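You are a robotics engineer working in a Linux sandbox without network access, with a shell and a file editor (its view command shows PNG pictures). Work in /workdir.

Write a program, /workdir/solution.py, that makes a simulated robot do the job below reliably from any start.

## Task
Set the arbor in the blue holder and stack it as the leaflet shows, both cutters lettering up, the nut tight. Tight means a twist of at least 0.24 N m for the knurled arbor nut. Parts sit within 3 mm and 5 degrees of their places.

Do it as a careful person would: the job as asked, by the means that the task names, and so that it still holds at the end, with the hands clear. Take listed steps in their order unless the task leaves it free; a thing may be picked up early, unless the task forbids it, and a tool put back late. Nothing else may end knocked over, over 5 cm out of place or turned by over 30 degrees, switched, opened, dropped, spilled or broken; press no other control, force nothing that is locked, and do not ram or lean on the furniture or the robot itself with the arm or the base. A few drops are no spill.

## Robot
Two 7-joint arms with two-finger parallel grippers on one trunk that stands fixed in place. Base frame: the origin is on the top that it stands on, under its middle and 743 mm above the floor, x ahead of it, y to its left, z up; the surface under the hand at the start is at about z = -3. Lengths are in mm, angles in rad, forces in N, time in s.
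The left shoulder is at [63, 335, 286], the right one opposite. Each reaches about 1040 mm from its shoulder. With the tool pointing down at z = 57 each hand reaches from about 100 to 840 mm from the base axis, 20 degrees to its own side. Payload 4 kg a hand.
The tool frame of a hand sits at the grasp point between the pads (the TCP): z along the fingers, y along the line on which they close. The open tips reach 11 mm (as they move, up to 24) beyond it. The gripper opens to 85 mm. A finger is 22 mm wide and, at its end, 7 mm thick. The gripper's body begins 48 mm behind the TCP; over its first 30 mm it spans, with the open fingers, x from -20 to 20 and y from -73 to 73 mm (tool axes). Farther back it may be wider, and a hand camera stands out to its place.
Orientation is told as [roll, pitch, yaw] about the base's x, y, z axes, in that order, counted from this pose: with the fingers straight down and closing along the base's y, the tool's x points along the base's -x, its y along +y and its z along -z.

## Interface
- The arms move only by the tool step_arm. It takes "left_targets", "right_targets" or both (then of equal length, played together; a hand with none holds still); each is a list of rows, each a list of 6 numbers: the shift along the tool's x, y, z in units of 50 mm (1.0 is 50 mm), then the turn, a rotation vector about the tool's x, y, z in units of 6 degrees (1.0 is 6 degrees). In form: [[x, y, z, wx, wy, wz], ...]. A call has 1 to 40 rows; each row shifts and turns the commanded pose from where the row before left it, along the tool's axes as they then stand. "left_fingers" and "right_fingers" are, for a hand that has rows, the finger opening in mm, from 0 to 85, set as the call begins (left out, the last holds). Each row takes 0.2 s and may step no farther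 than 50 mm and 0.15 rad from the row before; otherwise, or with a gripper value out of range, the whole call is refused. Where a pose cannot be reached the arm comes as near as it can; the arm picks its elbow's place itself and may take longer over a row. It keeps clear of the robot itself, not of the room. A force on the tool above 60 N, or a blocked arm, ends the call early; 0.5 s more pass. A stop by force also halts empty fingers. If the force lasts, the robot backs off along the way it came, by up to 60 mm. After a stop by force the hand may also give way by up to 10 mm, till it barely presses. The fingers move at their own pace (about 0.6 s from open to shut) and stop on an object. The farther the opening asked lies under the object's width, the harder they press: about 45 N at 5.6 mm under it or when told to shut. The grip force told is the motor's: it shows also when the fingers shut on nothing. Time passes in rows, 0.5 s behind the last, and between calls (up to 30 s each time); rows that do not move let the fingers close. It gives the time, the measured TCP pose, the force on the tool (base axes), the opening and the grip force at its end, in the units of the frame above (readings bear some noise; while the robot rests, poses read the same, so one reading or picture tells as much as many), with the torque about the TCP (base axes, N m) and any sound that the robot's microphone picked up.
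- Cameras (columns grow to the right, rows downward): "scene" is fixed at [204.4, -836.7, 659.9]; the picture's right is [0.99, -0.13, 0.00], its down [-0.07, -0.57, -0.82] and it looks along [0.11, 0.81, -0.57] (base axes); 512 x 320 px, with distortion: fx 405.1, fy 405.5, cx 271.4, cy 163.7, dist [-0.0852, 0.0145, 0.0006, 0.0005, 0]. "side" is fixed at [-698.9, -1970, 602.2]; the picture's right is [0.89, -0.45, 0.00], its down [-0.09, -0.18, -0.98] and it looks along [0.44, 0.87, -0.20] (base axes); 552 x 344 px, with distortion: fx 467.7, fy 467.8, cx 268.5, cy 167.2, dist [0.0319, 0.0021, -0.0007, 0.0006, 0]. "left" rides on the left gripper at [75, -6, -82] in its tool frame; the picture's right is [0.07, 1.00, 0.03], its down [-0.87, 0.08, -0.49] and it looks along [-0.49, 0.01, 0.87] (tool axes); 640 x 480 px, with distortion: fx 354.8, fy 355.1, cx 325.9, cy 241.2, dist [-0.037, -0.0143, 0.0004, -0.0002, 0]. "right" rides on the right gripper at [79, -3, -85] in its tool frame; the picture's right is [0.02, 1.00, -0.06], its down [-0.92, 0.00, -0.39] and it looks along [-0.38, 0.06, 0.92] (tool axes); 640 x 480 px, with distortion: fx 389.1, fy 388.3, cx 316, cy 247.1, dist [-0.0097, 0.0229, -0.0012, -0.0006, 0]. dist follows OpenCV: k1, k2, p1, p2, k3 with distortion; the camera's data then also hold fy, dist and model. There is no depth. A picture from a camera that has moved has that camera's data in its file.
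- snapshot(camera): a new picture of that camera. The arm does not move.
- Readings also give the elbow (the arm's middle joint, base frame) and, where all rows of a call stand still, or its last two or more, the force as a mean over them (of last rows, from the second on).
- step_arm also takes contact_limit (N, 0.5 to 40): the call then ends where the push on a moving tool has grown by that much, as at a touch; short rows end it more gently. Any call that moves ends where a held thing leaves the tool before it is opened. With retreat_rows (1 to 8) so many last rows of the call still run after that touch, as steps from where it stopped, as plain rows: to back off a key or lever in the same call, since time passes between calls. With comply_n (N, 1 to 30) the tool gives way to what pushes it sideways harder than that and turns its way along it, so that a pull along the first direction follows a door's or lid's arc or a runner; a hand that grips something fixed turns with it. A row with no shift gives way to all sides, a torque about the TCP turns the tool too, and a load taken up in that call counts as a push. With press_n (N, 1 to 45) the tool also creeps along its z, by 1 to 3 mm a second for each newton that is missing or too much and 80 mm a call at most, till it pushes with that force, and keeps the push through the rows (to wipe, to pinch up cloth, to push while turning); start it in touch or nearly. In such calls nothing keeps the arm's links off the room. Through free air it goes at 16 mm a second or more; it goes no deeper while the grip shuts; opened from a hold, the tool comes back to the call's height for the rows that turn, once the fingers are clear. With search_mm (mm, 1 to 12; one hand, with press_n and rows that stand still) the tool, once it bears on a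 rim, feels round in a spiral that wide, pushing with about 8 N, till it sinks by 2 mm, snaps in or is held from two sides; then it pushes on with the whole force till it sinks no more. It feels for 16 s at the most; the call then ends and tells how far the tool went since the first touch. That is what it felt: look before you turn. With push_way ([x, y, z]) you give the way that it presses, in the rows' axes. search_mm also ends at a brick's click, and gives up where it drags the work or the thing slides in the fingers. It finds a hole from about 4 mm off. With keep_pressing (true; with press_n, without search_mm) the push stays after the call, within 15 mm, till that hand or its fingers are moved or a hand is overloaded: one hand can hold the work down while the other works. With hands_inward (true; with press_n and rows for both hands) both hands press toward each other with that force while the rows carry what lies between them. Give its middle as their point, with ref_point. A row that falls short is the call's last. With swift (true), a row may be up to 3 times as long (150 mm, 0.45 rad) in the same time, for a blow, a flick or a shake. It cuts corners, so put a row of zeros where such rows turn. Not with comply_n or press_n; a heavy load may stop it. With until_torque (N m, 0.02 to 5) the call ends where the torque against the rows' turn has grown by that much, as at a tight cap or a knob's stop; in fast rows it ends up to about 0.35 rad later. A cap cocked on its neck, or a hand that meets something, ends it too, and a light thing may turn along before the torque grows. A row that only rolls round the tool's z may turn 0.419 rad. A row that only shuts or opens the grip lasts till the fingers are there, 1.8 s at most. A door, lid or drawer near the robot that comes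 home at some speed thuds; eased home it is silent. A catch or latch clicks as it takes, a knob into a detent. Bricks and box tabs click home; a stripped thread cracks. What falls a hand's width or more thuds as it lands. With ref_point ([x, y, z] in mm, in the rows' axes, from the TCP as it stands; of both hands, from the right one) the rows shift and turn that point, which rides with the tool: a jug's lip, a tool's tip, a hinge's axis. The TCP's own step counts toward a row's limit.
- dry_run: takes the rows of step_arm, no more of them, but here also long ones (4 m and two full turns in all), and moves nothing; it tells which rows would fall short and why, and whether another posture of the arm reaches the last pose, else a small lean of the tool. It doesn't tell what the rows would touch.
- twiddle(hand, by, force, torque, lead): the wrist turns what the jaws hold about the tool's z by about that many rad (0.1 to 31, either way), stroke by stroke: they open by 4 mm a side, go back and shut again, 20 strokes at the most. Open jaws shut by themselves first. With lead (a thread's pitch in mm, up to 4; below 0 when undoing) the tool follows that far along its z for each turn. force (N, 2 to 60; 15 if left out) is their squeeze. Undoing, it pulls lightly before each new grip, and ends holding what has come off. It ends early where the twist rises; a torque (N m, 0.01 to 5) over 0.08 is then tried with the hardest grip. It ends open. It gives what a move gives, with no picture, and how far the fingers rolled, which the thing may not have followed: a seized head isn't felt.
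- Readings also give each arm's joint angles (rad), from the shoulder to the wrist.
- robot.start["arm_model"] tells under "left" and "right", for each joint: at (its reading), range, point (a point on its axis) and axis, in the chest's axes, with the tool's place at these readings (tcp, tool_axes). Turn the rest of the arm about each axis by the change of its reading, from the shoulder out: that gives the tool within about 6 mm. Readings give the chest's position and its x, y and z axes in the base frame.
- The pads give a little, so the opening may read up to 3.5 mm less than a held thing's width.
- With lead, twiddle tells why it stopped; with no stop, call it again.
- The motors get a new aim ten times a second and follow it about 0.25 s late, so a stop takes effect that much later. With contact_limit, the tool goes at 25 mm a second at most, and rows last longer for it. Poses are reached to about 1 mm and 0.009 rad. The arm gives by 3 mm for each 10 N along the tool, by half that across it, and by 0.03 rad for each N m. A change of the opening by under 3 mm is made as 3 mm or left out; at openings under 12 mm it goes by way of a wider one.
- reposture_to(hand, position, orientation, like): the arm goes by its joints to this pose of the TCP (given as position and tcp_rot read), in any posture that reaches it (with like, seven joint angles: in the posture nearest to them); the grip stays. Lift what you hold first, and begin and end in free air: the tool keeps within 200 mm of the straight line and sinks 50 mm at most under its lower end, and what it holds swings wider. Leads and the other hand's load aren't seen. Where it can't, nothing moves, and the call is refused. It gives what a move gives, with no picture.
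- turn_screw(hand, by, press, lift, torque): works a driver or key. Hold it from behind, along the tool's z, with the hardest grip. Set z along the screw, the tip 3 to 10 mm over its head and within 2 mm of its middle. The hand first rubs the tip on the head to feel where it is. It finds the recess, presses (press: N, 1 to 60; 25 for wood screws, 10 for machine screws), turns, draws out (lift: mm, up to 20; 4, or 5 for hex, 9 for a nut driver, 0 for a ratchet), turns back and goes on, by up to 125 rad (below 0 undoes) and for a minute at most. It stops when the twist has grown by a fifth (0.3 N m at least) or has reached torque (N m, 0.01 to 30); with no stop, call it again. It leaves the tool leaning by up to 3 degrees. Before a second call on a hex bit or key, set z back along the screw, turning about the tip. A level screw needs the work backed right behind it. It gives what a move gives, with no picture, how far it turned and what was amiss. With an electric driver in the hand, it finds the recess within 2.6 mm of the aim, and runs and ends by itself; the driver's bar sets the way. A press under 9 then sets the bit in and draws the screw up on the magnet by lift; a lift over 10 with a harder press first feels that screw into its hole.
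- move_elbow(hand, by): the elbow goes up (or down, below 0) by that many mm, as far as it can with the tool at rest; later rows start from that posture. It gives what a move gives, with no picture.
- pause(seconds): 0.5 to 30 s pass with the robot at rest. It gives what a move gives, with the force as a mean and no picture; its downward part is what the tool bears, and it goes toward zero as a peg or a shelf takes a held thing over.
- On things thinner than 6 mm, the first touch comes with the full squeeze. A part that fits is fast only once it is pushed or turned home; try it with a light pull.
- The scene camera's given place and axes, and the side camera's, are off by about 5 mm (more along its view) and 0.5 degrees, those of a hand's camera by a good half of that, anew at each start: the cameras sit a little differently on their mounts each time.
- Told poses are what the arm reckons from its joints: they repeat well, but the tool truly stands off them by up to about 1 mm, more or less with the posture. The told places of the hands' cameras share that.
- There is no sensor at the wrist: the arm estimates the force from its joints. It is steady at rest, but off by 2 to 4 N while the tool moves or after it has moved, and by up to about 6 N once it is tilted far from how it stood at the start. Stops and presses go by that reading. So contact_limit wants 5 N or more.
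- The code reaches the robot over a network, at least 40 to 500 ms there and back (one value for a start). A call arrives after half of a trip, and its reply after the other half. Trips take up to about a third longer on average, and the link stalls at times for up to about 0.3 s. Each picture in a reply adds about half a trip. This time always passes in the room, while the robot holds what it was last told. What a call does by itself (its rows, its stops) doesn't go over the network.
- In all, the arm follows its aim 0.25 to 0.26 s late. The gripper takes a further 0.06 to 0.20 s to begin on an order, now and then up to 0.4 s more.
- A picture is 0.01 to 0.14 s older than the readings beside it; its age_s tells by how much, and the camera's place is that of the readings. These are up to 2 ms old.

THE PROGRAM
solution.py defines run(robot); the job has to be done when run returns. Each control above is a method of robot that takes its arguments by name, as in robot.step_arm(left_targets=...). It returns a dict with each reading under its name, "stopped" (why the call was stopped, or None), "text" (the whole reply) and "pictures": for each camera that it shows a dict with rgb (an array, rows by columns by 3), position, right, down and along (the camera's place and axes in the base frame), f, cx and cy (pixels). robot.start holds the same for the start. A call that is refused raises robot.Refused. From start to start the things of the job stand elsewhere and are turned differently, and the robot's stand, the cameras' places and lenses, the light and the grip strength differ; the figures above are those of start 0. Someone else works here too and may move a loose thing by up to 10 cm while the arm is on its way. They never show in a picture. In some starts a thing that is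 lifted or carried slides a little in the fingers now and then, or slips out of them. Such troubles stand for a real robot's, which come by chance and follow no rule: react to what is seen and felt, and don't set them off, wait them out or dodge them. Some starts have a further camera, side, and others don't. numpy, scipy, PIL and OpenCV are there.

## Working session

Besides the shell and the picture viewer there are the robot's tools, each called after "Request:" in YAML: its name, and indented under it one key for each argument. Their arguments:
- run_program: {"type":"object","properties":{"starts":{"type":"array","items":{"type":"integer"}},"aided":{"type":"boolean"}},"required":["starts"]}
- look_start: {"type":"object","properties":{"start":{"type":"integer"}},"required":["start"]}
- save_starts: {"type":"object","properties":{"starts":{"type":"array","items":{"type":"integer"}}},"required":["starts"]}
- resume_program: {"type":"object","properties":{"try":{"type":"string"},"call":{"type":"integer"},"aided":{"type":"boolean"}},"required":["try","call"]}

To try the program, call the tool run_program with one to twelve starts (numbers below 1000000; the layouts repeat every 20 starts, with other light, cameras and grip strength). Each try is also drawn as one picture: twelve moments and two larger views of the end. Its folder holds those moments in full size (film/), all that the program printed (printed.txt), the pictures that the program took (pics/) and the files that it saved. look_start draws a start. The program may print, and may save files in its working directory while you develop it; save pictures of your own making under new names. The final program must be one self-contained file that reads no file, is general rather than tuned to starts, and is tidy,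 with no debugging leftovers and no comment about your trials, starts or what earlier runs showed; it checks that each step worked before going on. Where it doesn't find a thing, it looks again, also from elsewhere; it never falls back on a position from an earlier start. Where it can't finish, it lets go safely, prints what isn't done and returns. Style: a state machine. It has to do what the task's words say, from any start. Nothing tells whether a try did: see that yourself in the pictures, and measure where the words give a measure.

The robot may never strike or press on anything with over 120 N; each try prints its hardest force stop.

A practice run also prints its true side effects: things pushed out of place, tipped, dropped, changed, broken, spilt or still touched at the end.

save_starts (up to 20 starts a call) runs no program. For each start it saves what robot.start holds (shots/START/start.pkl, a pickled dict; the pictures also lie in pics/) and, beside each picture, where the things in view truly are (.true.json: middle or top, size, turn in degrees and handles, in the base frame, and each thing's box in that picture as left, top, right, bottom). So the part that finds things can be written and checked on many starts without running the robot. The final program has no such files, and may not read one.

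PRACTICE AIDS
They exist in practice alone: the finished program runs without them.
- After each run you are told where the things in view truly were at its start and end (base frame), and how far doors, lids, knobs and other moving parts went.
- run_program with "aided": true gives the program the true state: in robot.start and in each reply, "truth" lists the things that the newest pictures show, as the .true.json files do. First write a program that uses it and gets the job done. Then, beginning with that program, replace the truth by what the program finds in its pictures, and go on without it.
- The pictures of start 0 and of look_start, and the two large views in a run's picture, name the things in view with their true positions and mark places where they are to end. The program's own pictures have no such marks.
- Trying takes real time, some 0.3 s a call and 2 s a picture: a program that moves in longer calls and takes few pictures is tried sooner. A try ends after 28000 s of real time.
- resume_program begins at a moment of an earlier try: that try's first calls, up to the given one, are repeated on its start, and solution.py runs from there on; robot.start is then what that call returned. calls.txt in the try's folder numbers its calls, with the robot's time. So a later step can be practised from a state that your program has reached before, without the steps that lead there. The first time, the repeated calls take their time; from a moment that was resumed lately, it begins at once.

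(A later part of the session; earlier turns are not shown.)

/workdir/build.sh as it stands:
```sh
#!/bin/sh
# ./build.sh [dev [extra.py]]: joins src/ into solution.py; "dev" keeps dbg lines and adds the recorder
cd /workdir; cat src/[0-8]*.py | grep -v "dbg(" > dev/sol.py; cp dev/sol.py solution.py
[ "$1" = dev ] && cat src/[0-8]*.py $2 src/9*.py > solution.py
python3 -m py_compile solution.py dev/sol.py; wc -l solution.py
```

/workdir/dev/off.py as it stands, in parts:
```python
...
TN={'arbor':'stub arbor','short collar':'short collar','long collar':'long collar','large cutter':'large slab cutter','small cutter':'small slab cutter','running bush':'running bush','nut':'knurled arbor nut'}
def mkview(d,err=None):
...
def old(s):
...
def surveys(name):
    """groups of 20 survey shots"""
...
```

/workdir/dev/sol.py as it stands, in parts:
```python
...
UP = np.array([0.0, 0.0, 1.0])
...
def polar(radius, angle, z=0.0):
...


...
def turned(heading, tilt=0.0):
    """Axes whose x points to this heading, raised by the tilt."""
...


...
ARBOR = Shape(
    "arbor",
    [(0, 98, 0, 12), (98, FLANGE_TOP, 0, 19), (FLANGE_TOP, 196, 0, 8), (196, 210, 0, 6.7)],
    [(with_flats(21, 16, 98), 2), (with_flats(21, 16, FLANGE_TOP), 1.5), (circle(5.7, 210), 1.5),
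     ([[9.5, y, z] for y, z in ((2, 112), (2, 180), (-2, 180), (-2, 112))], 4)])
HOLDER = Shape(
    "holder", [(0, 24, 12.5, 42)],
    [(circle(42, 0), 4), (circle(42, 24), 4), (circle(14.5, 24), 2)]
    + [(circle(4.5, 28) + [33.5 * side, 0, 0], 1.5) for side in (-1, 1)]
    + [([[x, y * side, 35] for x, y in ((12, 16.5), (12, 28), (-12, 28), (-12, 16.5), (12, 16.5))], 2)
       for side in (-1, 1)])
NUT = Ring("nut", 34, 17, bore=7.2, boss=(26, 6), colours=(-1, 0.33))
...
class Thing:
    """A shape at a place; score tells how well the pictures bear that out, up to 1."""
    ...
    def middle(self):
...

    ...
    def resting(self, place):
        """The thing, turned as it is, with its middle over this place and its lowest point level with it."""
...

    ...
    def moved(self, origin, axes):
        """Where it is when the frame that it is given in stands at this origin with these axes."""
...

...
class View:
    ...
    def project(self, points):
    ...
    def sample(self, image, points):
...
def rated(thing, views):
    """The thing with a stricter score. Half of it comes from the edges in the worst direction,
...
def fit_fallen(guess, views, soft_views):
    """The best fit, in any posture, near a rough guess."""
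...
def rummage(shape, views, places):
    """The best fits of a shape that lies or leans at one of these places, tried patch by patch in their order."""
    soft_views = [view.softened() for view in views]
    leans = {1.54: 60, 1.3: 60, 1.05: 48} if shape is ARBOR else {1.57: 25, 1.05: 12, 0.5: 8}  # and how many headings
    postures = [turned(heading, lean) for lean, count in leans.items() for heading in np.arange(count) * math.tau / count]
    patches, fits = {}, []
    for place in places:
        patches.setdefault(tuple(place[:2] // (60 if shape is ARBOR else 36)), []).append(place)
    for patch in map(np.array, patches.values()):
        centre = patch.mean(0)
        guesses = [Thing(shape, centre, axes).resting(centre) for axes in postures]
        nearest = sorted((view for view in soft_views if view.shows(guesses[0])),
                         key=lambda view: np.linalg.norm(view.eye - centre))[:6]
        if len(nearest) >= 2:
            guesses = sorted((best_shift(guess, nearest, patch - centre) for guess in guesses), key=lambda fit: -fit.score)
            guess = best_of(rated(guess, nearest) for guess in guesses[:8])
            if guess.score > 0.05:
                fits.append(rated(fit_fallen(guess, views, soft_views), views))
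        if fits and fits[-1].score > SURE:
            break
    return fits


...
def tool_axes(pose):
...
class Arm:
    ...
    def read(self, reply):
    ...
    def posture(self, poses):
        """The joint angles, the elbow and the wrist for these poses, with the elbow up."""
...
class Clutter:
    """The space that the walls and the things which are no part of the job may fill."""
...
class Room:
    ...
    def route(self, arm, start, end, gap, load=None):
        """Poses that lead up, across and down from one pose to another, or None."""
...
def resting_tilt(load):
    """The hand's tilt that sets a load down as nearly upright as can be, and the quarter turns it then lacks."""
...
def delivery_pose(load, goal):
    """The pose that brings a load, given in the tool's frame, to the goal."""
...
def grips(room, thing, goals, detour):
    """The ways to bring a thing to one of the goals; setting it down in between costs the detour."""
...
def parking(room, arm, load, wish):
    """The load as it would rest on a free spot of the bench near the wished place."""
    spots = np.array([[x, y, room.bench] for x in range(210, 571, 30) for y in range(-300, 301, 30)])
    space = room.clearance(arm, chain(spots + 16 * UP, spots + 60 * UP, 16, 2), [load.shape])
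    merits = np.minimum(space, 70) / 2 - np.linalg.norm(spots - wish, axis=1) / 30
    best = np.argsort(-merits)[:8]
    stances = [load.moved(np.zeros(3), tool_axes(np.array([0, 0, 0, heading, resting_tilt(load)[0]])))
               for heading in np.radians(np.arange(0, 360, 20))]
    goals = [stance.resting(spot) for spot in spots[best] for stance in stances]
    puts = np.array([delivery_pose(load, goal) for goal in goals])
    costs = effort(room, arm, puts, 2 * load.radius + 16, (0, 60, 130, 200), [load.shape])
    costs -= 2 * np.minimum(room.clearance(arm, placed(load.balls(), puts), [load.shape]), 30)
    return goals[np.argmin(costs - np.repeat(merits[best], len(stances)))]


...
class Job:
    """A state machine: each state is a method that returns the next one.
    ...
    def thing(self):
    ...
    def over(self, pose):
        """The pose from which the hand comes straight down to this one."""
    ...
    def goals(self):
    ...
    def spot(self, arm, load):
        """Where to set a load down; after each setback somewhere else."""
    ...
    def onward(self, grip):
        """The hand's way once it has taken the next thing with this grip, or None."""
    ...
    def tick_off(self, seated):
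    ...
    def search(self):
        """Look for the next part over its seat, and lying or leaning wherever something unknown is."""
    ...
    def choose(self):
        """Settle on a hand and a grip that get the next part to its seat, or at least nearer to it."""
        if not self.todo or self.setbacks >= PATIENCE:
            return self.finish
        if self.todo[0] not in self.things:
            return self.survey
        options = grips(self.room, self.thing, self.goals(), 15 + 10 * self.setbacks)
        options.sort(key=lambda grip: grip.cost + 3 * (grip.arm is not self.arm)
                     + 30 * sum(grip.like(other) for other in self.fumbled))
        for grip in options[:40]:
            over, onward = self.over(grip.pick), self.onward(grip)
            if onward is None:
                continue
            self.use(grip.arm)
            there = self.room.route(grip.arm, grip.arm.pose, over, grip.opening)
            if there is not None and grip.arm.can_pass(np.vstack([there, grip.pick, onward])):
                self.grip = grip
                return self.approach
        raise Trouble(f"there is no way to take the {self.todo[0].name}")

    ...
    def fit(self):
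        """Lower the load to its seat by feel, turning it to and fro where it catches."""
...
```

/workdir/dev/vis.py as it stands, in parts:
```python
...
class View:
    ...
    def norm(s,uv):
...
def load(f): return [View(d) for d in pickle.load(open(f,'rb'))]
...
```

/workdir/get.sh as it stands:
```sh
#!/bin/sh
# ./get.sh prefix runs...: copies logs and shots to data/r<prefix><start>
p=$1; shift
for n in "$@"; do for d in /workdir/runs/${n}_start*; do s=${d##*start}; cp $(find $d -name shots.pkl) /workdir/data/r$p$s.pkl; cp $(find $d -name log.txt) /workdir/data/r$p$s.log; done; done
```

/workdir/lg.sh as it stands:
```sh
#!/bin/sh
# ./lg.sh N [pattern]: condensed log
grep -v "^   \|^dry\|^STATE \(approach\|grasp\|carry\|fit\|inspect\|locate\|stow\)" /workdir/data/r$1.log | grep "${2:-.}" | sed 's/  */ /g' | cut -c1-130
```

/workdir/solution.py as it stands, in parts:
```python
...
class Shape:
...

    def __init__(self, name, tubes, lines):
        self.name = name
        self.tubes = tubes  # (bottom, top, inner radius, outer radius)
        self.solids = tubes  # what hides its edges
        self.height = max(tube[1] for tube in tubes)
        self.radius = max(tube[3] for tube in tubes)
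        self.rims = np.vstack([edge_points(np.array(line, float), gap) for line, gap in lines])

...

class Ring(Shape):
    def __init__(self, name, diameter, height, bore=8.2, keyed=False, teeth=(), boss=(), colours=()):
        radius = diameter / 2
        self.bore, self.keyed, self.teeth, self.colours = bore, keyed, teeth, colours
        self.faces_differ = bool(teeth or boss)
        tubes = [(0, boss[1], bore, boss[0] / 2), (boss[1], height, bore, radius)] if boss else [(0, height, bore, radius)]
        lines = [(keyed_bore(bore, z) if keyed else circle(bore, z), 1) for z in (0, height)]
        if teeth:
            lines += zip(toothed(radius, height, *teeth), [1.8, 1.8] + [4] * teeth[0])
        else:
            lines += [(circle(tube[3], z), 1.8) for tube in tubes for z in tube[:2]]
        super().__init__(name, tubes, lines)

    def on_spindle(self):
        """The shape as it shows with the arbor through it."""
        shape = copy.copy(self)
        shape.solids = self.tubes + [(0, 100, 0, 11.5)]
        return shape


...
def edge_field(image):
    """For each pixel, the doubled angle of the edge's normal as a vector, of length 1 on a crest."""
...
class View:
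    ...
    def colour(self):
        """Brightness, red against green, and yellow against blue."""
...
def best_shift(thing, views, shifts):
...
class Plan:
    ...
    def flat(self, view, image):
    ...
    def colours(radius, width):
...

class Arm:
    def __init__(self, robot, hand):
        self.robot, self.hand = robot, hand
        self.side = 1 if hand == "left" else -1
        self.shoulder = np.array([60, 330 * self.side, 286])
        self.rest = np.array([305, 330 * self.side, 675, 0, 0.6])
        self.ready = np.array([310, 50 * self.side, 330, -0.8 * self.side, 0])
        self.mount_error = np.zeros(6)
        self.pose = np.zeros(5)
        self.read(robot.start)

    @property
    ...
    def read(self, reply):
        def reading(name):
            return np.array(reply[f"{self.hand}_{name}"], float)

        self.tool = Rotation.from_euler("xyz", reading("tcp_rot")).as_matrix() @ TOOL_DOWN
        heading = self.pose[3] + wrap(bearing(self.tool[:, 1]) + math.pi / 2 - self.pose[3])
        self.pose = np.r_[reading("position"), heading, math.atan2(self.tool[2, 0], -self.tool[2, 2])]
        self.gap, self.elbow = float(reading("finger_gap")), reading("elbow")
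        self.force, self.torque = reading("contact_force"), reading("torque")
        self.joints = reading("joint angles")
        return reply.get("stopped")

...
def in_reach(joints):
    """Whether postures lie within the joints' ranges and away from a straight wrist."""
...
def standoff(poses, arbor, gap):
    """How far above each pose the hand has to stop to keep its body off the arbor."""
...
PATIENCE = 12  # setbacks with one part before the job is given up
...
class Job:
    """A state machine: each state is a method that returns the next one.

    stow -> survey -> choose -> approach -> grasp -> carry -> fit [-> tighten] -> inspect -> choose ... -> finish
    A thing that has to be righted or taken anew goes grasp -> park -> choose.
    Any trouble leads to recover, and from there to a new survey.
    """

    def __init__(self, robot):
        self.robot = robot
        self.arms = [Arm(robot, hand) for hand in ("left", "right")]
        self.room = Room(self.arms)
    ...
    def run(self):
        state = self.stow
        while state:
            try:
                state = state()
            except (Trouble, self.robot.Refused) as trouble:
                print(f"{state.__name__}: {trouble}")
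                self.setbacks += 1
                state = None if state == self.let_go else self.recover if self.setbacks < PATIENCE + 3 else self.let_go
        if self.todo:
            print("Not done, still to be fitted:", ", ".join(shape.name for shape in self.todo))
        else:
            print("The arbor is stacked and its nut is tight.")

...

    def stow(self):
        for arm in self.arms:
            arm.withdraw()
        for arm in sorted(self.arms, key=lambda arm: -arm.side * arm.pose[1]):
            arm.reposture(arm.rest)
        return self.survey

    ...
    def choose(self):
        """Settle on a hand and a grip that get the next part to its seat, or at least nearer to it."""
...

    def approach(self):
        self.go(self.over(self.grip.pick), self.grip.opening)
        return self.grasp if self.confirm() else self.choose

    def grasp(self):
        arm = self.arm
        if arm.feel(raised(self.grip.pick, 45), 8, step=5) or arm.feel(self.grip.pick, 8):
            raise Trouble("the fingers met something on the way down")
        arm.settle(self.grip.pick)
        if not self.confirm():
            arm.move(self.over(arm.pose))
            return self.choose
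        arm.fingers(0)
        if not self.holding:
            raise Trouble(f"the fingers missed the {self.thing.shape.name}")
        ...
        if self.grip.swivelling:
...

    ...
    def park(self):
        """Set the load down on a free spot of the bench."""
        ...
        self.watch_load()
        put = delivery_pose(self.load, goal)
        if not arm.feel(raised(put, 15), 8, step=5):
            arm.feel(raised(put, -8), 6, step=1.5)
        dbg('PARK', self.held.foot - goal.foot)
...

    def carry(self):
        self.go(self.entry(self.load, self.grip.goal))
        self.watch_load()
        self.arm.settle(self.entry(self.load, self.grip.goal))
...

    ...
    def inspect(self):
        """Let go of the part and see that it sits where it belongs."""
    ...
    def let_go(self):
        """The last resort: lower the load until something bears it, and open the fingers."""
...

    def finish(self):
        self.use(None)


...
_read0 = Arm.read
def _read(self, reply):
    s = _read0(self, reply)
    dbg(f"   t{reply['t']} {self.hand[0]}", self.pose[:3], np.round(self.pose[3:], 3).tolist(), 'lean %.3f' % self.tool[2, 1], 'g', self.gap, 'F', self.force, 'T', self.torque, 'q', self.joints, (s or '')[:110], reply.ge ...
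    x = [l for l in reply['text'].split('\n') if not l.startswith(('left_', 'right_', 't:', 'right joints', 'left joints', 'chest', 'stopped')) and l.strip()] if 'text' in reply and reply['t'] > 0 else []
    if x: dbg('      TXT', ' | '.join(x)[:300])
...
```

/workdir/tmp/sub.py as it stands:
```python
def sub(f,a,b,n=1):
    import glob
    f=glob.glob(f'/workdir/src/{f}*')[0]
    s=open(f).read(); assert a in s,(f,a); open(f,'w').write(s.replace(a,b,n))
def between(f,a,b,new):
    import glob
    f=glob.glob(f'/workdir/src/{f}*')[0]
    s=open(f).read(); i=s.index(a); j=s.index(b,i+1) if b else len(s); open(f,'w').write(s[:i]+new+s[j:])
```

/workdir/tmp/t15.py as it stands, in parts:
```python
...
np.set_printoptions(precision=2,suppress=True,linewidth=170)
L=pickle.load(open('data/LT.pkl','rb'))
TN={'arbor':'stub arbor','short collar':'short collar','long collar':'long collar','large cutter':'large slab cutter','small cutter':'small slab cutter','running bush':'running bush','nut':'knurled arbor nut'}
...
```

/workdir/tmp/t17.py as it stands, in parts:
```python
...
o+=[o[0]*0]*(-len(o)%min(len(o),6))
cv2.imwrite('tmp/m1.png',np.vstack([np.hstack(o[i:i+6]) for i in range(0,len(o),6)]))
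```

```bash
cd /workdir && export OMP_NUM_THREADS=1 OPENBLAS_NUM_THREADS=1; ls shots | head -3; cat > dev/room.py <<'E'
from off import *
import re,glob
class Fake:
    Refused=RuntimeError
    start=pickle.load(open(sorted(glob.glob('/workdir/shots/*/start.pkl'))[0],'rb'))
def job_at(name,k,done):
    S,z=surveys(name);V=[mkview(d) for d in S[k]];J=Job(Fake());J.room.bench=z;J.views=V
    m=re.search(r'FOUND holder \[([^]]*)\] True (\S+)',open(f'/workdir/data/r{name}.log').read())
    J.things[HOLDER]=Thing(HOLDER,np.array(m.group(1).split(),float),turned(np.radians(float(m.group(2)))))
    for _ in range(done):
        J.things[J.todo[0]]=Thing(J.todo[0],UP,np.eye(3));J.tick_off(J.goals()[0])
    return J
E
cat > tmp/t18.py <<'E'
import sys; sys.path.insert(0,'dev')
from room import *
cv2.setNumThreads(1)
J=job_at('c32b',-1,6);z=J.room.bench
p=np.array([393,-88,z]);J.things[NUT]=Thing(NUT,p,turned(-.86,-1.57)).resting(p);print(J.thing.axes[:,2])
J.room.clutter=Clutter(J.views,z,J.things.values())
for sb in range(1,6):
  J.setbacks=sb
  for g in sorted(grips(J.room,J.thing,J.goals(),15),key=lambda g:g.cost)[:2]:
    s=J.spot(g.arm,g.load);put=delivery_pose(g.load,s)
    print(sb,g.arm.hand,round(g.cost),g.pick,put,J.onward(g) is not None,J.room.route(g.arm,g.arm.ready,J.over(g.pick),60) is not None,g.arm.posture(np.array([J.over(g.pick),J.over(put)]))[0][:,4:].ravel())
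E
python3 tmp/t18.py;  awk '/STATE choose nut/{n++} n>=2' data/rc32b.log | grep "^dry\|GRIP" | cut -c1-250
```

```text
0
1
10
[ 0.65 -0.76  0.  ]
1 right 40 [389.73 -84.2   25.25   2.28  -0.  ] [210.87  34.92  25.25   1.4   -0.  ] True True [0.   0.95 1.64 0.   0.94 0.22]
1 left 52 [383.91 -95.83  34.05   0.71   0.  ] [258.   -30.    34.05   0.     0.  ] True True [ 0.    1.15 -1.63  0.    0.95 -1.07]
2 right 40 [389.73 -84.2   25.25   2.28  -0.  ] [364.7  -88.29  25.25   0.35  -0.  ] True True [ 0.    0.95  1.64 -0.    0.93 -0.32]
2 left 52 [383.91 -95.83  34.05   0.71   0.  ] [348.   -90.    34.05   0.     0.  ] True True [ 0.    1.15 -1.63  0.    1.1  -0.97]
3 right 40 [389.73 -84.2   25.25   2.28  -0.  ] [449.13  94.92  25.25   1.75  -0.  ] True True [0.   0.95 1.64 0.   1.23 0.92]
3 left 52 [383.91 -95.83  34.05   0.71   0.  ] [440.81 112.29  34.05   0.7    0.  ] True True [ 0.    1.15 -1.63  0.    0.99 -1.22]
4 right 40 [389.73 -84.2   25.25   2.28  -0.  ] [275.   -30.    25.25   0.    -0.  ] True True [ 0.    0.95  1.64 -0.    0.91 -0.95]
4 left 52 [383.91 -95.83  34.05   0.71   0.  ] [258.   -30.    34.05   0.     0.  ] True True [ 0.    1.15 -1.63  0.    0.95 -1.07]
5 right 40 [389.73 -84.2   25.25   2.28  -0.  ] [415.3  -28.29  25.25   2.79  -0.  ] True True [0.   0.95 1.64 0.   1.03 2.09]
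5 left 52 [383.91 -95.83  34.05   0.71   0.  ] [431.28 -25.9   34.05   3.49   0.  ] True True [ 0.    1.15 -1.63 -0.    1.11  2.03]
dry every row is in reach
GRIP right 52 [442.52 -14.29  34.55   2.6    0.  ] 43.0 via the bench
dry every row is in reach
GRIP right 40 [389.64 -83.76  26.05   2.28  -0.02] 60.0 via the bench
dry every row is in reach
GRIP left 44 [ 453.41 -158.74   21.75    2.95    0.  ] 60.0 straight
```

```bash
cd /workdir && export OMP_NUM_THREADS=1 OPENBLAS_NUM_THREADS=1; cat > tmp/t18.py <<'E'
import sys; sys.path.insert(0,'dev')
from room import *
cv2.setNumThreads(1)
J=job_at('c32b',-1,6);z=J.room.bench
p=np.array([453,-158,z]);J.things[NUT]=Thing(NUT,p,np.eye(3))
J.room.clutter=Clutter(J.views,z,J.things.values())
for p in ([393,-88,z],[442,-14,z],[280,-60,z],[250,200,z]):
  p=np.array(p);o=[]
  for h in np.arange(12)*math.tau/12:
    J.things[NUT]=Thing(NUT,p,turned(h,-1.57)).resting(p)
    G=[g for g in grips(J.room,J.thing,J.goals(),15) if resting_tilt(g.load)[1]==0]
    G.sort(key=lambda g:g.cost)
    o.append('/'.join(f"{g.arm.hand[0]}{g.cost:.0f}{'' if J.onward(g) is not None else 'x'}" for g in G) or '-')
  print(p,*o)
E
python3 tmp/t18.py
```

```text
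[393.   -88.    -3.71] r162/l163/r163/l167 r161/l162/r163/l164/l236 r22/l23/r29/l31/l75 r23/r37/l40 r31/r63/r151 r20/r22 l20/l23/r29 l20/l22/l67 l19/l22 l22/r25 r163/r164/l165 r162/r164/l165/r236
[442.   -14.    -3.71] r162/l163/r213/l214 l162/r163/l164 l98/r98/l109/l138 r31/l31/r34/l35 r99/r113/r153 r121/r212 l26/r26 l20/l22/l26 l26/l26/l31 l83/r84/r103/l104 r162/l164/r164/r202 r162/l164/r184
[280.   -60.    -3.71] r19/l19/r21/l21 r19/l20/r21/l22/l75 r110/l112/r195/l198 r99/r157 r19/r21 r27/r51 l25/l45/r51 l20/l21/l47 l19/l21 l19/l21 l19/l22/r23 l19/r20/l21/r21
[250.   200.    -3.71] l25/r26/l39/r42 l65/r67/l113 l81 r31 r44 r95/r347/r426 r24/r37/r92 r20/r23 l24/l25 l42/l45 l177/r179/l229/r231 l93/r94/r94/l99/r100
```

```bash
cd /workdir && PYTHONPATH=tmp python3 - <<'E'
from sub import *
sub('60','''    """The load as it would rest on a free spot of the bench near the wished place."""
''','''    """The load as it would rest on a free spot of the bench near the wished place, easy to take anew."""
    def outlook(goal):
        return 0 if goal.upright else min((grip.cost for grip in grips(room, goal, [], 0)), default=math.inf)

''')
sub('60','''    return goals[np.argmin(costs - np.repeat(merits[best], len(stances)))]
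''','''    costs -= np.repeat(merits[best], len(stances))
    return goals[min(np.argsort(costs)[:30], key=lambda k: costs[k] + outlook(goals[k]))]
''')
sub('80','''                self.grip = grip
''','''                self.grip = grip
                self.things[self.todo[0]] = grip.load.moved(grip.pick[:3], tool_axes(grip.pick))
''')
sub('30','''                fits.append(rated(fit_fallen(guess, views, soft_views), views))
''','''                fit = rated(fit_fallen(guess, views, soft_views), views)
                fits.append(fit if shape is ARBOR else fit.resting(np.r_[fit.middle[:2], centre[2]]))
''')
E
./build.sh dev; export OMP_NUM_THREADS=1 OPENBLAS_NUM_THREADS=1; cat > tmp/t18.py <<'E'
import sys; sys.path.insert(0,'dev')
from room import *
cv2.setNumThreads(1)
J=job_at('c32b',-1,6);z=J.room.bench
p=np.array([393,-88,z]);J.things[NUT]=Thing(NUT,p,turned(-.86,-1.57)).resting(p)
J.room.clutter=Clutter(J.views,z,J.things.values())
for sb in range(1,6):
  J.setbacks=sb
  for g in sorted(grips(J.room,J.thing,J.goals(),15),key=lambda g:g.cost)[:1]:
    t=time.time();s=J.spot(g.arm,g.load);t=time.time()-t
    print(sb,g.arm.hand,round(g.cost),s.middle,s.axes[:,2],J.onward(g) is not None,round(min(x.cost for x in grips(J.room,s,[],0))),round(t,1))
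E
python3 tmp/t18.py
```

```text
1652 solution.py
1 right 40 [270.   -30.    13.29] [ 0.5  -0.87 -0.  ] True 19 1.8
2 right 40 [360.   -90.    13.29] [-0.5  -0.87 -0.  ] True 19 1.8
3 right 40 [420.    -0.    13.29] [-0.5  -0.87 -0.  ] True 19 1.9
4 right 40 [270.   -30.    13.29] [ 0.5  -0.87 -0.  ] True 19 1.9
5 right 40 [390.   -60.    13.29] [-0.17 -0.98 -0.  ] True 19 1.9
```

Request:
resume_program:
  try: "020_start35"
  call: 202

```text
start 35: the program ran to its end; ended at 2248 s after 725 calls; force stops 0; side effects: arbor bush was dropped, not set down; arbor cutter small was dropped, not set down; arbor nut was dropped, not set down; arbor collar long was dropped, not set down; picture: runs/036_start35/film.png
truly, at the start (base frame, mm): stub arbor middle [174.0, -12.0, 104.0], turned -176.0 degrees; short collar middle [471.0, 88.0, 5.0], turned 54.0 degrees; large slab cutter middle [355.0, -179.0, 11.0], turned 91.0 degrees; long collar middle [474.0, 168.0, 8.0], turned 39.0 degrees; small slab cutter middle [307.0, 173.0, 9.0], turned 160.0 degrees; running bush middle [466.0, -105.0, 6.0], turned 42.0 degrees; knurled arbor nut middle [278.0, 102.0, 7.0], turned -74.0 degrees; leaflet middle [644.0, 99.0, 133.0], turned -91.0 degrees; arbor block middle [372.0, 281.0, 26.0], turned -134.0 degrees; anti-seize paste tin middle [696.0, 519.0, 32.0], turned -126.0 degrees
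truly, at the end (base frame, mm): stub arbor middle [354.0, 64.0, 32.0], turned 89.0 degrees; short collar middle [354.0, 64.0, 42.0], turned 89.0 degrees; large slab cutter middle [354.0, 64.0, 61.0], turned 89.0 degrees; long collar middle [354.0, 64.0, 83.0], turned 90.0 degrees; small slab cutter middle [354.0, 63.0, 102.0], turned 90.0 degrees; running bush middle [354.0, 63.0, 119.0], turned 121.0 degrees; knurled arbor nut middle [354.0, 64.0, 135.0], turned -136.0 degrees
grasp: the fingers missed the arbor
search: the arbor is not to be seen
search: the arbor is not to be seen
The arbor is stacked and its nut is tight.
real 2610 pics 234
```

```bash
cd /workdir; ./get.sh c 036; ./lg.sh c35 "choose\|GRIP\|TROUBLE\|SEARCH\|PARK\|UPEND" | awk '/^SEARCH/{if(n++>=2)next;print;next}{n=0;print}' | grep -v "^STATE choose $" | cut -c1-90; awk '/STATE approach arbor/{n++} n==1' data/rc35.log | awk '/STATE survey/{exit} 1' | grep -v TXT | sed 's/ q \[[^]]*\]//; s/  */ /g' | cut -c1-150
```

```text
SEARCH [110.26 0.79 57.27] [-0.86 0.17 0.48] -173 0.3
SEARCH [ 623.02 -279.91 11.19] [-0.02 -0.99 0.11] 26 0.18
STATE choose arbor
GRIP right 121 [129.24 -2.88 54.42 -0.19 0. ] 50 via the bench
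TROUBLE the fingers missed the arbor
SEARCH [114.36 3.68 56.2 ] [ 0.85 -0.17 -0.49] -41 0.25
SEARCH [557.07 205.8 10.99] [-0.03 1. 0.06] 179 0.19
TROUBLE the arbor is not to be seen
SEARCH [420.01 297.21 36.87] [-0.71 -0.64 0.28] -48 0.13
SEARCH [217.7 -22.42 14.67] [-0.99 0.16 0.05] -98 0.12
TROUBLE the arbor is not to be seen
SEARCH [128.84 74.9 14.74] [-0.94 0.33 0.04] 68 0.35
SEARCH [-13.7 335.57 68.82] [-0.86 -0.24 0.44] 71 0.16
STATE choose arbor
GRIP right 82 [149.58 67.63 24.83 -0.34 0. ] 50 via the bench
PARK [-0.47 -0.24 -3.45]
SEARCH [240.01 0.82 14.65] [ 0.49 -0.87 0.03] 30 0.42
SEARCH [355.33 65.09 30.79] [0. 0. 1.] -91 0.04
STATE choose arbor
GRIP right 0 [272.11 -55.68 24.93 2.09 0. ] 43 via the bench
UPENDED [-4.5 10.9 3.22] [ 0.03 -0.01 -1. ] 0.423520538531957
PARK [-0.1 0.4 -4.54]
STATE choose arbor
GRIP right 0 [269.53 -30.29 183.02 -0.05 0.01] 42.0 straight
STATE choose arbor
GRIP right 0 [272.12 -27.83 183.02 6.22 0.01] 42.0 straight
STATE choose short collar
SEARCH [532.74 -56.09 13.39] [-0.9 -0.43 -0.04] -57 0.32
SEARCH [568.97 204.68 13.47] [-0.06 1. 0.05] -178 0.27
STATE choose short collar
GRIP left 39 [518.12 -63.13 27.71 -2.69 -0.44] 40.0 via the bench
PARK [-0.31 -0.29 -1.07]
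STATE choose short collar
GRIP right 3 [ 510. -209.99 25.29 6.53 -0. ] 54.0 straight
STATE choose short collar
GRIP right 3 [ 510.57 -210.04 25.29 2.3 0. ] 54.0 straight
STATE choose large cutter
GRIP right 2 [ 375.6 -113.26 27.95 1.72 0. ] 76.0 straight
STATE choose long collar
GRIP right 6 [381.22 147.97 25.27 0.67 0. ] 54.0 straight
STATE choose small cutter
GRIP right 59 [154.9 209.07 27.02 0.2 -0.4 ] 66.0 via the bench
PARK [ 0.52 -0.5 0.12]
SEARCH [ 438.21 -187.19 19.4 ] [-0.5 0.86 -0.03] -153 0.37
SEARCH [ 438.24 -187.21 19.4 ] [-0.5 0.87 -0.03] -153 0.37
STATE choose small cutter
GRIP right 25 [ 430.61 -174.1 27.23 2.1 -0.65] 66.0 via the bench
PARK [0.15 0.06 0.69]
STATE choose small cutter
GRIP right 0 [210.03 30.02 24.57 2.38 0. ] 66.0 straight
STATE choose running bush
GRIP right 0 [394.54 -41.22 24.64 4.99 0. ] 60.0 straight
STATE choose nut
GRIP right 59 [221.75 165.39 27.11 0.03 -0.4 ] 60.0 via the bench
PARK [-0.42 0.99 -0.12]
SEARCH [ 442.62 -123.39 16.25] [-0.51 0.86 -0.01] 170 0.36
SEARCH [573.01 -4.09 10.74] [-0.1 -0.16 -0.98] -135 0.22
STATE choose nut
GRIP right 20 [ 435.85 -112.09 27.12 2.11 -0.41] 60.0 via the bench
PARK [-0.94 -0.22 -0.66]
STATE choose nut
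GRIP right 0 [239.99 119.97 24.69 2.78 -0. ] 60.0 straight
STATE approach arbor
 t559.6 r [129.2 -3.5 188.7] [-0.194, 0.002] lean 0.004 g 50.0 F [0.6 1.6 0.9] T [-0.2 0.12 0.02] 
 shot 20
NEAR [201.56 -17.42 7.12] 0.48
STATE grasp arbor
 t564.4 r [129.2 -2.4 99.2] [-0.185, -0.002] lean -0.008 g 50.0 F [0.3 0.9 1.1] T [ 0.03 -0.17 0.19] 
 t569.0 r [128.8 -3. 54. ] [-0.191, -0.002] lean 0.003 g 50.0 F [ 0.1 0.1 -0.3] T [ 0.03 -0.04 0.18] 
 t570.2 r [130.5 -2.7 54. ] [-0.191, -0.002] lean 0.003 g 50.0 F [0.2 0.1 0.3] T [ 0.08 -0.01 0.2 ] 
 t571.4 r [129.9 -3.8 55.1] [-0.199, 0.003] lean -0.004 g 50.0 F [0.6 0.5 0.6] T [0.06 0.2 0.18] 
 shot 21
NEAR [201.22 -17.69 7.12] 0.52
 t573.2 r [130.1 -3.7 55.3] [-0.199, 0.003] lean -0.007 g 32.8 F [3.2 1.3 0.5] T [-0.01 0.23 0.2 ] 
TROUBLE the fingers missed the arbor
STATE recover arbor
 t574.6 r [129.5 -4.1 55. ] [-0.199, 0.003] lean -0.007 g 49.6 F [0.7 0.9 0.8] T [-0.2 0.2 0.14] 
 t576.4 r [129.4 -3. 189.7] [-0.2, 0.007] lean 0.005 g 49.6 F [ 1.1 1.7 -0.4] T [-0.18 0.12 -0.02] 
 t580.0 r [310.2 -49.8 328.9] [0.805, -0.002] lean 0.000 g 49.6 F [ 0.5 0.9 -0.3] T [-0.13 0.09 0.07] 
 t580.9 r [310.2 -49.7 330. ] [0.803, -0.002] lean 0.000 g 49.6 F [ 0.9 1.1 -0.4] T [-0.07 0.06 0.01] 
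```

```bash
cd /workdir && export OMP_NUM_THREADS=1 OPENBLAS_NUM_THREADS=1; cat > tmp/t19.py <<'E'
import sys; sys.path.insert(0,'dev')
from off import *
L=pickle.load(open('data/LT.pkl','rb'))
for n in TN.values(): print(n,{tuple(L[k][n]['size']) for k in L if n in L[k]})
o=[];sift=cv2.SIFT_create(3000);ref=None
for s in range(1,21):
    V,T,z=old(s);t=L[s%20]['leaflet'];c=np.array(t['centre']);w,d,h=t['size'];a=math.radians(t['yaw'])
    u=polar(1,a);n=polar(1,a+math.pi/2);up=n*math.sin(.6)+UP*math.cos(.6);H=h/math.cos(.6)
    C=np.array([c-u*w/2+up*H/2,c+u*w/2+up*H/2,c+u*w/2-up*H/2,c-u*w/2-up*H/2])
    G=np.array([c+u*w*i+up*H*j for i in np.linspace(-.45,.45,9) for j in np.linspace(-.4,.4,7)])
    v=max(V,key=lambda v:v.sample(v.clear,G).mean()+.3*abs((v.eye-c)@np.cross(u,up))/np.linalg.norm(v.eye-c))
    M=cv2.getPerspectiveTransform(v.project(C),np.float32([[10,10],[385,10],[385,270],[10,270]]))
    im=cv2.warpPerspective(v.rgb[...,::-1],M,(395,280),flags=cv2.INTER_CUBIC);cv2.putText(im,str(s),(360,20),0,.6,(0,0,255),2);o.append(im)
cv2.imwrite('tmp/m1.png',np.vstack([np.hstack(o[i:i+4]) for i in range(0,20,4)]))
E
python3 tmp/t19.py
```

```text
stub arbor {(42.0, 32.0, 210.0)}
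short collar {(28.0, 28.0, 12.0)}
long collar {(28.0, 28.0, 19.0)}
large slab cutter {(50.0, 49.0, 25.0)}
small slab cutter {(40.0, 40.0, 20.0)}
running bush {(34.0, 34.0, 14.0)}
knurled arbor nut {(34.0, 34.0, 17.0)}
```

View /workdir/tmp/m1.png

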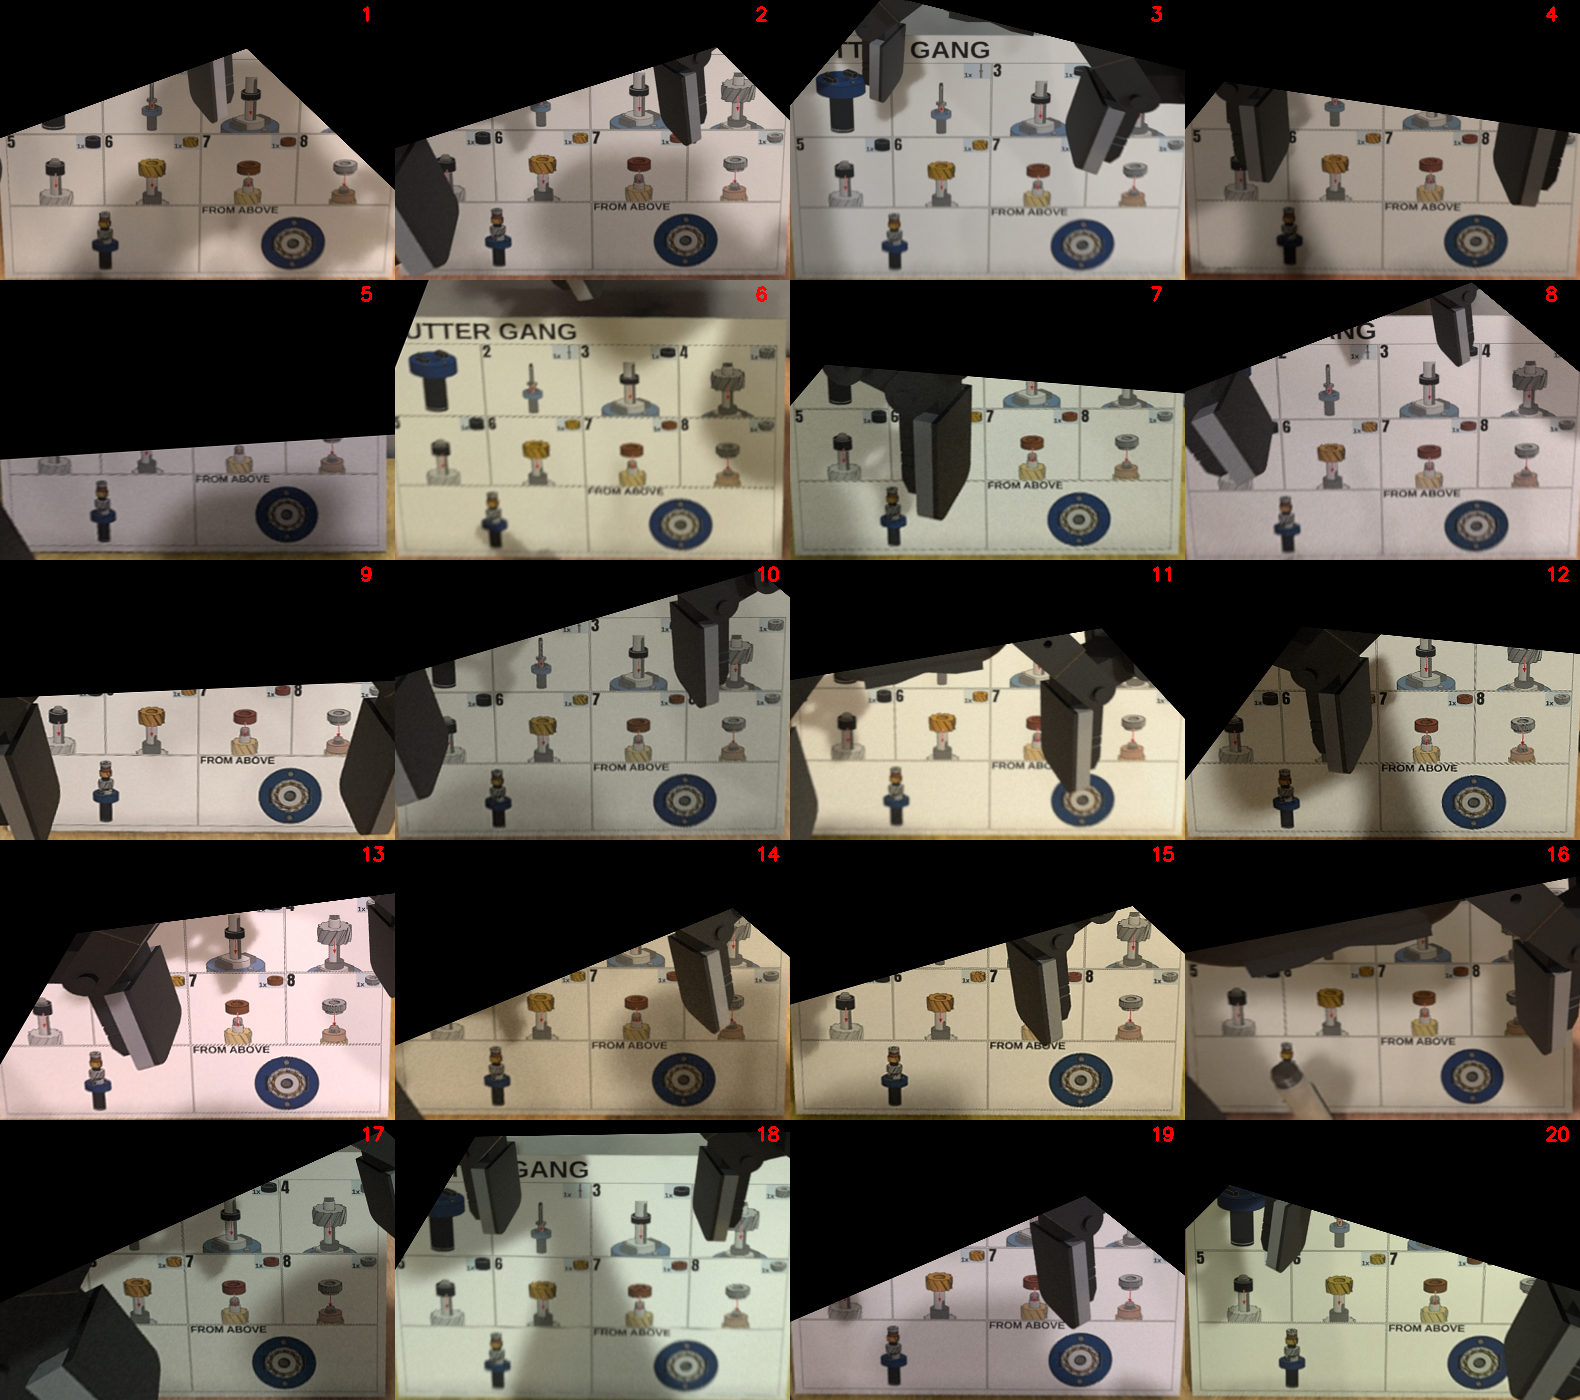

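```bash
cd /workdir && ./build.sh && awk 'length>120{print FNR": "$0}' solution.py; python3 - <<'E'
import re,ast,collections
s=open('/workdir/solution.py').read();t=ast.parse(s)
words=collections.Counter(re.findall(r'\w+',s))
for n in ast.walk(t):
    names=[]
    if isinstance(n,(ast.FunctionDef,ast.ClassDef)):names=[n.name]
    elif isinstance(n,ast.Name) and isinstance(n.ctx,ast.Store):names=[n.id]
    elif isinstance(n,ast.Attribute) and isinstance(n.ctx,ast.Store):names=[n.attr]
    elif isinstance(n,ast.alias):names=[n.asname or n.name]
    for x in names:
        if words[x]<2:print('unused',x)
loads={n.attr for n in ast.walk(t) if isinstance(n,ast.Attribute) and isinstance(n.ctx,ast.Load)}
print({n.attr for n in ast.walk(t) if isinstance(n,ast.Attribute) and isinstance(n.ctx,ast.Store)}-loads)
E
grep -n "open(\|pickle\|truth\|dbg\|start [0-9]\|trial" solution.py
```

```text
1602 solution.py
142:         tubes = [(0, boss[1], bore, boss[0] / 2), (boss[1], height, bore, radius)] if boss else [(0, height, bore, radius)]
480:         return [np.int16(edge_field(self.flat(view, view.colour())) * 1000) * cv2.erode(seen, np.ones((5, 5)))[..., None]
583:     to_face, to_bore = (np.linalg.norm(colours(9.2, 3) - other, axis=1) for other in (colours(11.4, 15), colours(7.3, 3)))
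683:     postures = [turned(heading, lean) for lean, count in leans.items() for heading in np.arange(count) * math.tau / count]
693:             guesses = sorted((best_shift(guess, nearest, patch - centre) for guess in guesses), key=lambda fit: -fit.score)
1129:         limits = np.interp(bend, [0.3, 0.7, 1.1, 2.2, 2.5], [20, 4, 0, 0, 6]) + 2 * roll + 10 * np.maximum(twist - 2.2, 0)
1533:         short = 0 if goal.shape is ARBOR else standoff(delivery_pose(self.load, goal)[None], self.things[ARBOR], arm.gap)[0]
{'force', 'torque', 'joints'}
429:        trials = np.vstack([best, mean, random.multivariate_normal(mean, spread, 40 * len(freedom))])
430:        trials = np.clip(trials, -2.5, 2.5)
431:        scores = agreement(thing, views, trials @ freedom)
432:        elite = trials[np.argsort(-scores)[:len(trials) // 8]]
```

```bash
cd /workdir && PYTHONPATH=tmp python3 - <<'E'
from sub import *
sub('10','''        tubes = [(0, boss[1], bore, boss[0] / 2), (boss[1], height, bore, radius)] if boss else [(0, height, bore, radius)]
''','''        tubes = [(0, height, bore, radius)]
        if boss:  # its diameter and height
            tubes = [(0, boss[1], bore, boss[0] / 2), (boss[1], height, bore, radius)]
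''')
sub('30','''        return [np.int16(edge_field(self.flat(view, view.colour())) * 1000) * cv2.erode(seen, np.ones((5, 5)))[..., None]
                for view, seen in zip(self.views, self.seen)]
''','''        fields = (np.int16(edge_field(self.flat(view, view.colour())) * 1000) for view in self.views)
        return [field * cv2.erode(seen, np.ones((5, 5)))[..., None] for field, seen in zip(fields, self.seen)]
''')
sub('30','''    to_face, to_bore = (np.linalg.norm(colours(9.2, 3) - other, axis=1) for other in (colours(11.4, 15), colours(7.3, 3)))
''','''    bore, notch, face = colours(7.3, 3), colours(9.2, 3), colours(11.4, 15)
    to_face, to_bore = np.linalg.norm([notch - face, notch - bore], axis=2)
''')
sub('30','''    postures = [turned(heading, lean) for lean, count in leans.items() for heading in np.arange(count) * math.tau / count]
''','''    postures = [turned(k * math.tau / count, lean) for lean, count in leans.items() for k in range(count)]
''')
sub('30','''            guesses = sorted((best_shift(guess, nearest, patch - centre) for guess in guesses), key=lambda fit: -fit.score)
''','''            guesses = [best_shift(guess, nearest, patch - centre) for guess in guesses]
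            guesses.sort(key=lambda fit: -fit.score)
''')
sub('30','trials','draws',99)
sub('60','''        limits = np.interp(bend, [0.3, 0.7, 1.1, 2.2, 2.5], [20, 4, 0, 0, 6]) + 2 * roll + 10 * np.maximum(twist - 2.2, 0)
        strain = np.maximum(strain, np.where(in_reach(joints), limits, np.inf))
''','''        at_elbow = np.interp(bend, [0.3, 0.7, 1.1, 2.2, 2.5], [20, 4, 0, 0, 6])
        at_wrist = 2 * roll + 10 * np.maximum(twist - 2.2, 0)
        strain = np.maximum(strain, np.where(in_reach(joints), at_elbow + at_wrist, np.inf))
''')
sub('80','''        short = 0 if goal.shape is ARBOR else standoff(delivery_pose(self.load, goal)[None], self.things[ARBOR], arm.gap)[0]
''','''        put = delivery_pose(self.load, goal)
        short = 0 if goal.shape is ARBOR else standoff(put[None], self.things[ARBOR], arm.gap)[0]
''')
sub('40','''        self.force, self.torque = reading("contact_force"), reading("torque")
        self.joints = reading("joint angles")
''','')
sub('99','''    s = _read0(self, reply)
''','''    s = _read0(self, reply)
    self.force, self.torque, self.joints = (np.array(reply[f"{self.hand}_{n}"], float) for n in ("contact_force", "torque", "joint angles"))
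''')
between('80','    stow -> survey','    """\n\n    def __init__','''    The work begins with stow -> survey -> locate, and ends with finish. Each part goes through
    choose -> approach -> grasp -> carry -> fit [-> tighten] -> inspect.
    A part that does not stand plainly on the bench takes locate -> search -> choose.
    One that has to be righted or taken anew takes grasp [-> upend] -> park.
    Any trouble leads to recover and a new survey; trouble that does not end leads to let_go.
''')
sub('80','''                state = None if state == self.let_go else self.recover if self.setbacks < PATIENCE + 3 else self.let_go
''','''                if state == self.let_go:
                    break
                state = self.recover if self.setbacks < PATIENCE + 3 else self.let_go
''')
sub('80','''    def stow(self):
''','''    def stow(self):
        """Get both arms out of each other's way."""
''')
sub('80','''    def approach(self):
''','''    def approach(self):
        """Bring the open hand over the part and see that it is still there."""
''')
sub('80','''    def grasp(self):
''','''    def grasp(self):
        """Go down by feel, shut the fingers, check the width between them, and lift."""
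''')
sub('80','''    def carry(self):
''','''    def carry(self):
        """Bring the load over its seat and line it up."""
''')
sub('80','''    def finish(self):
''','''    def finish(self):
        """Leave the hands clear of the work."""
''')
sub('40','''class Arm:
''','''class Arm:
    """One arm with its gripper and camera."""

''')
sub('10','''class Ring(Shape):
''','''class Ring(Shape):
    """A part that goes on the arbor."""

''')
E
./build.sh; awk 'length>120{print FNR": "$0}' solution.py; export OMP_NUM_THREADS=1 OPENBLAS_NUM_THREADS=1; python3 tmp/t16.py | sed -n 2p; python3 tmp/t3.py tmp/m1.png b32:1:13; python3 tmp/t18.py | head -1; ./build.sh dev; cp -r src src_v2c
```

```text
1619 solution.py
[285.25 247.52  -6.82] 16.802034520744336 18.802034520744336
b32 short collar 19980 45s [ 128. -134.   10.] 91 [0.39 0.23 0.2 ] 26 None
b32 long collar 19980 44s [318. 551.  10.] 91 [0.37 0.29 0.23] 21 None
1 right 40 [270.   -30.    13.29] [ 0.5  -0.87 -0.  ] True 19 1.8
1670 solution.py
```

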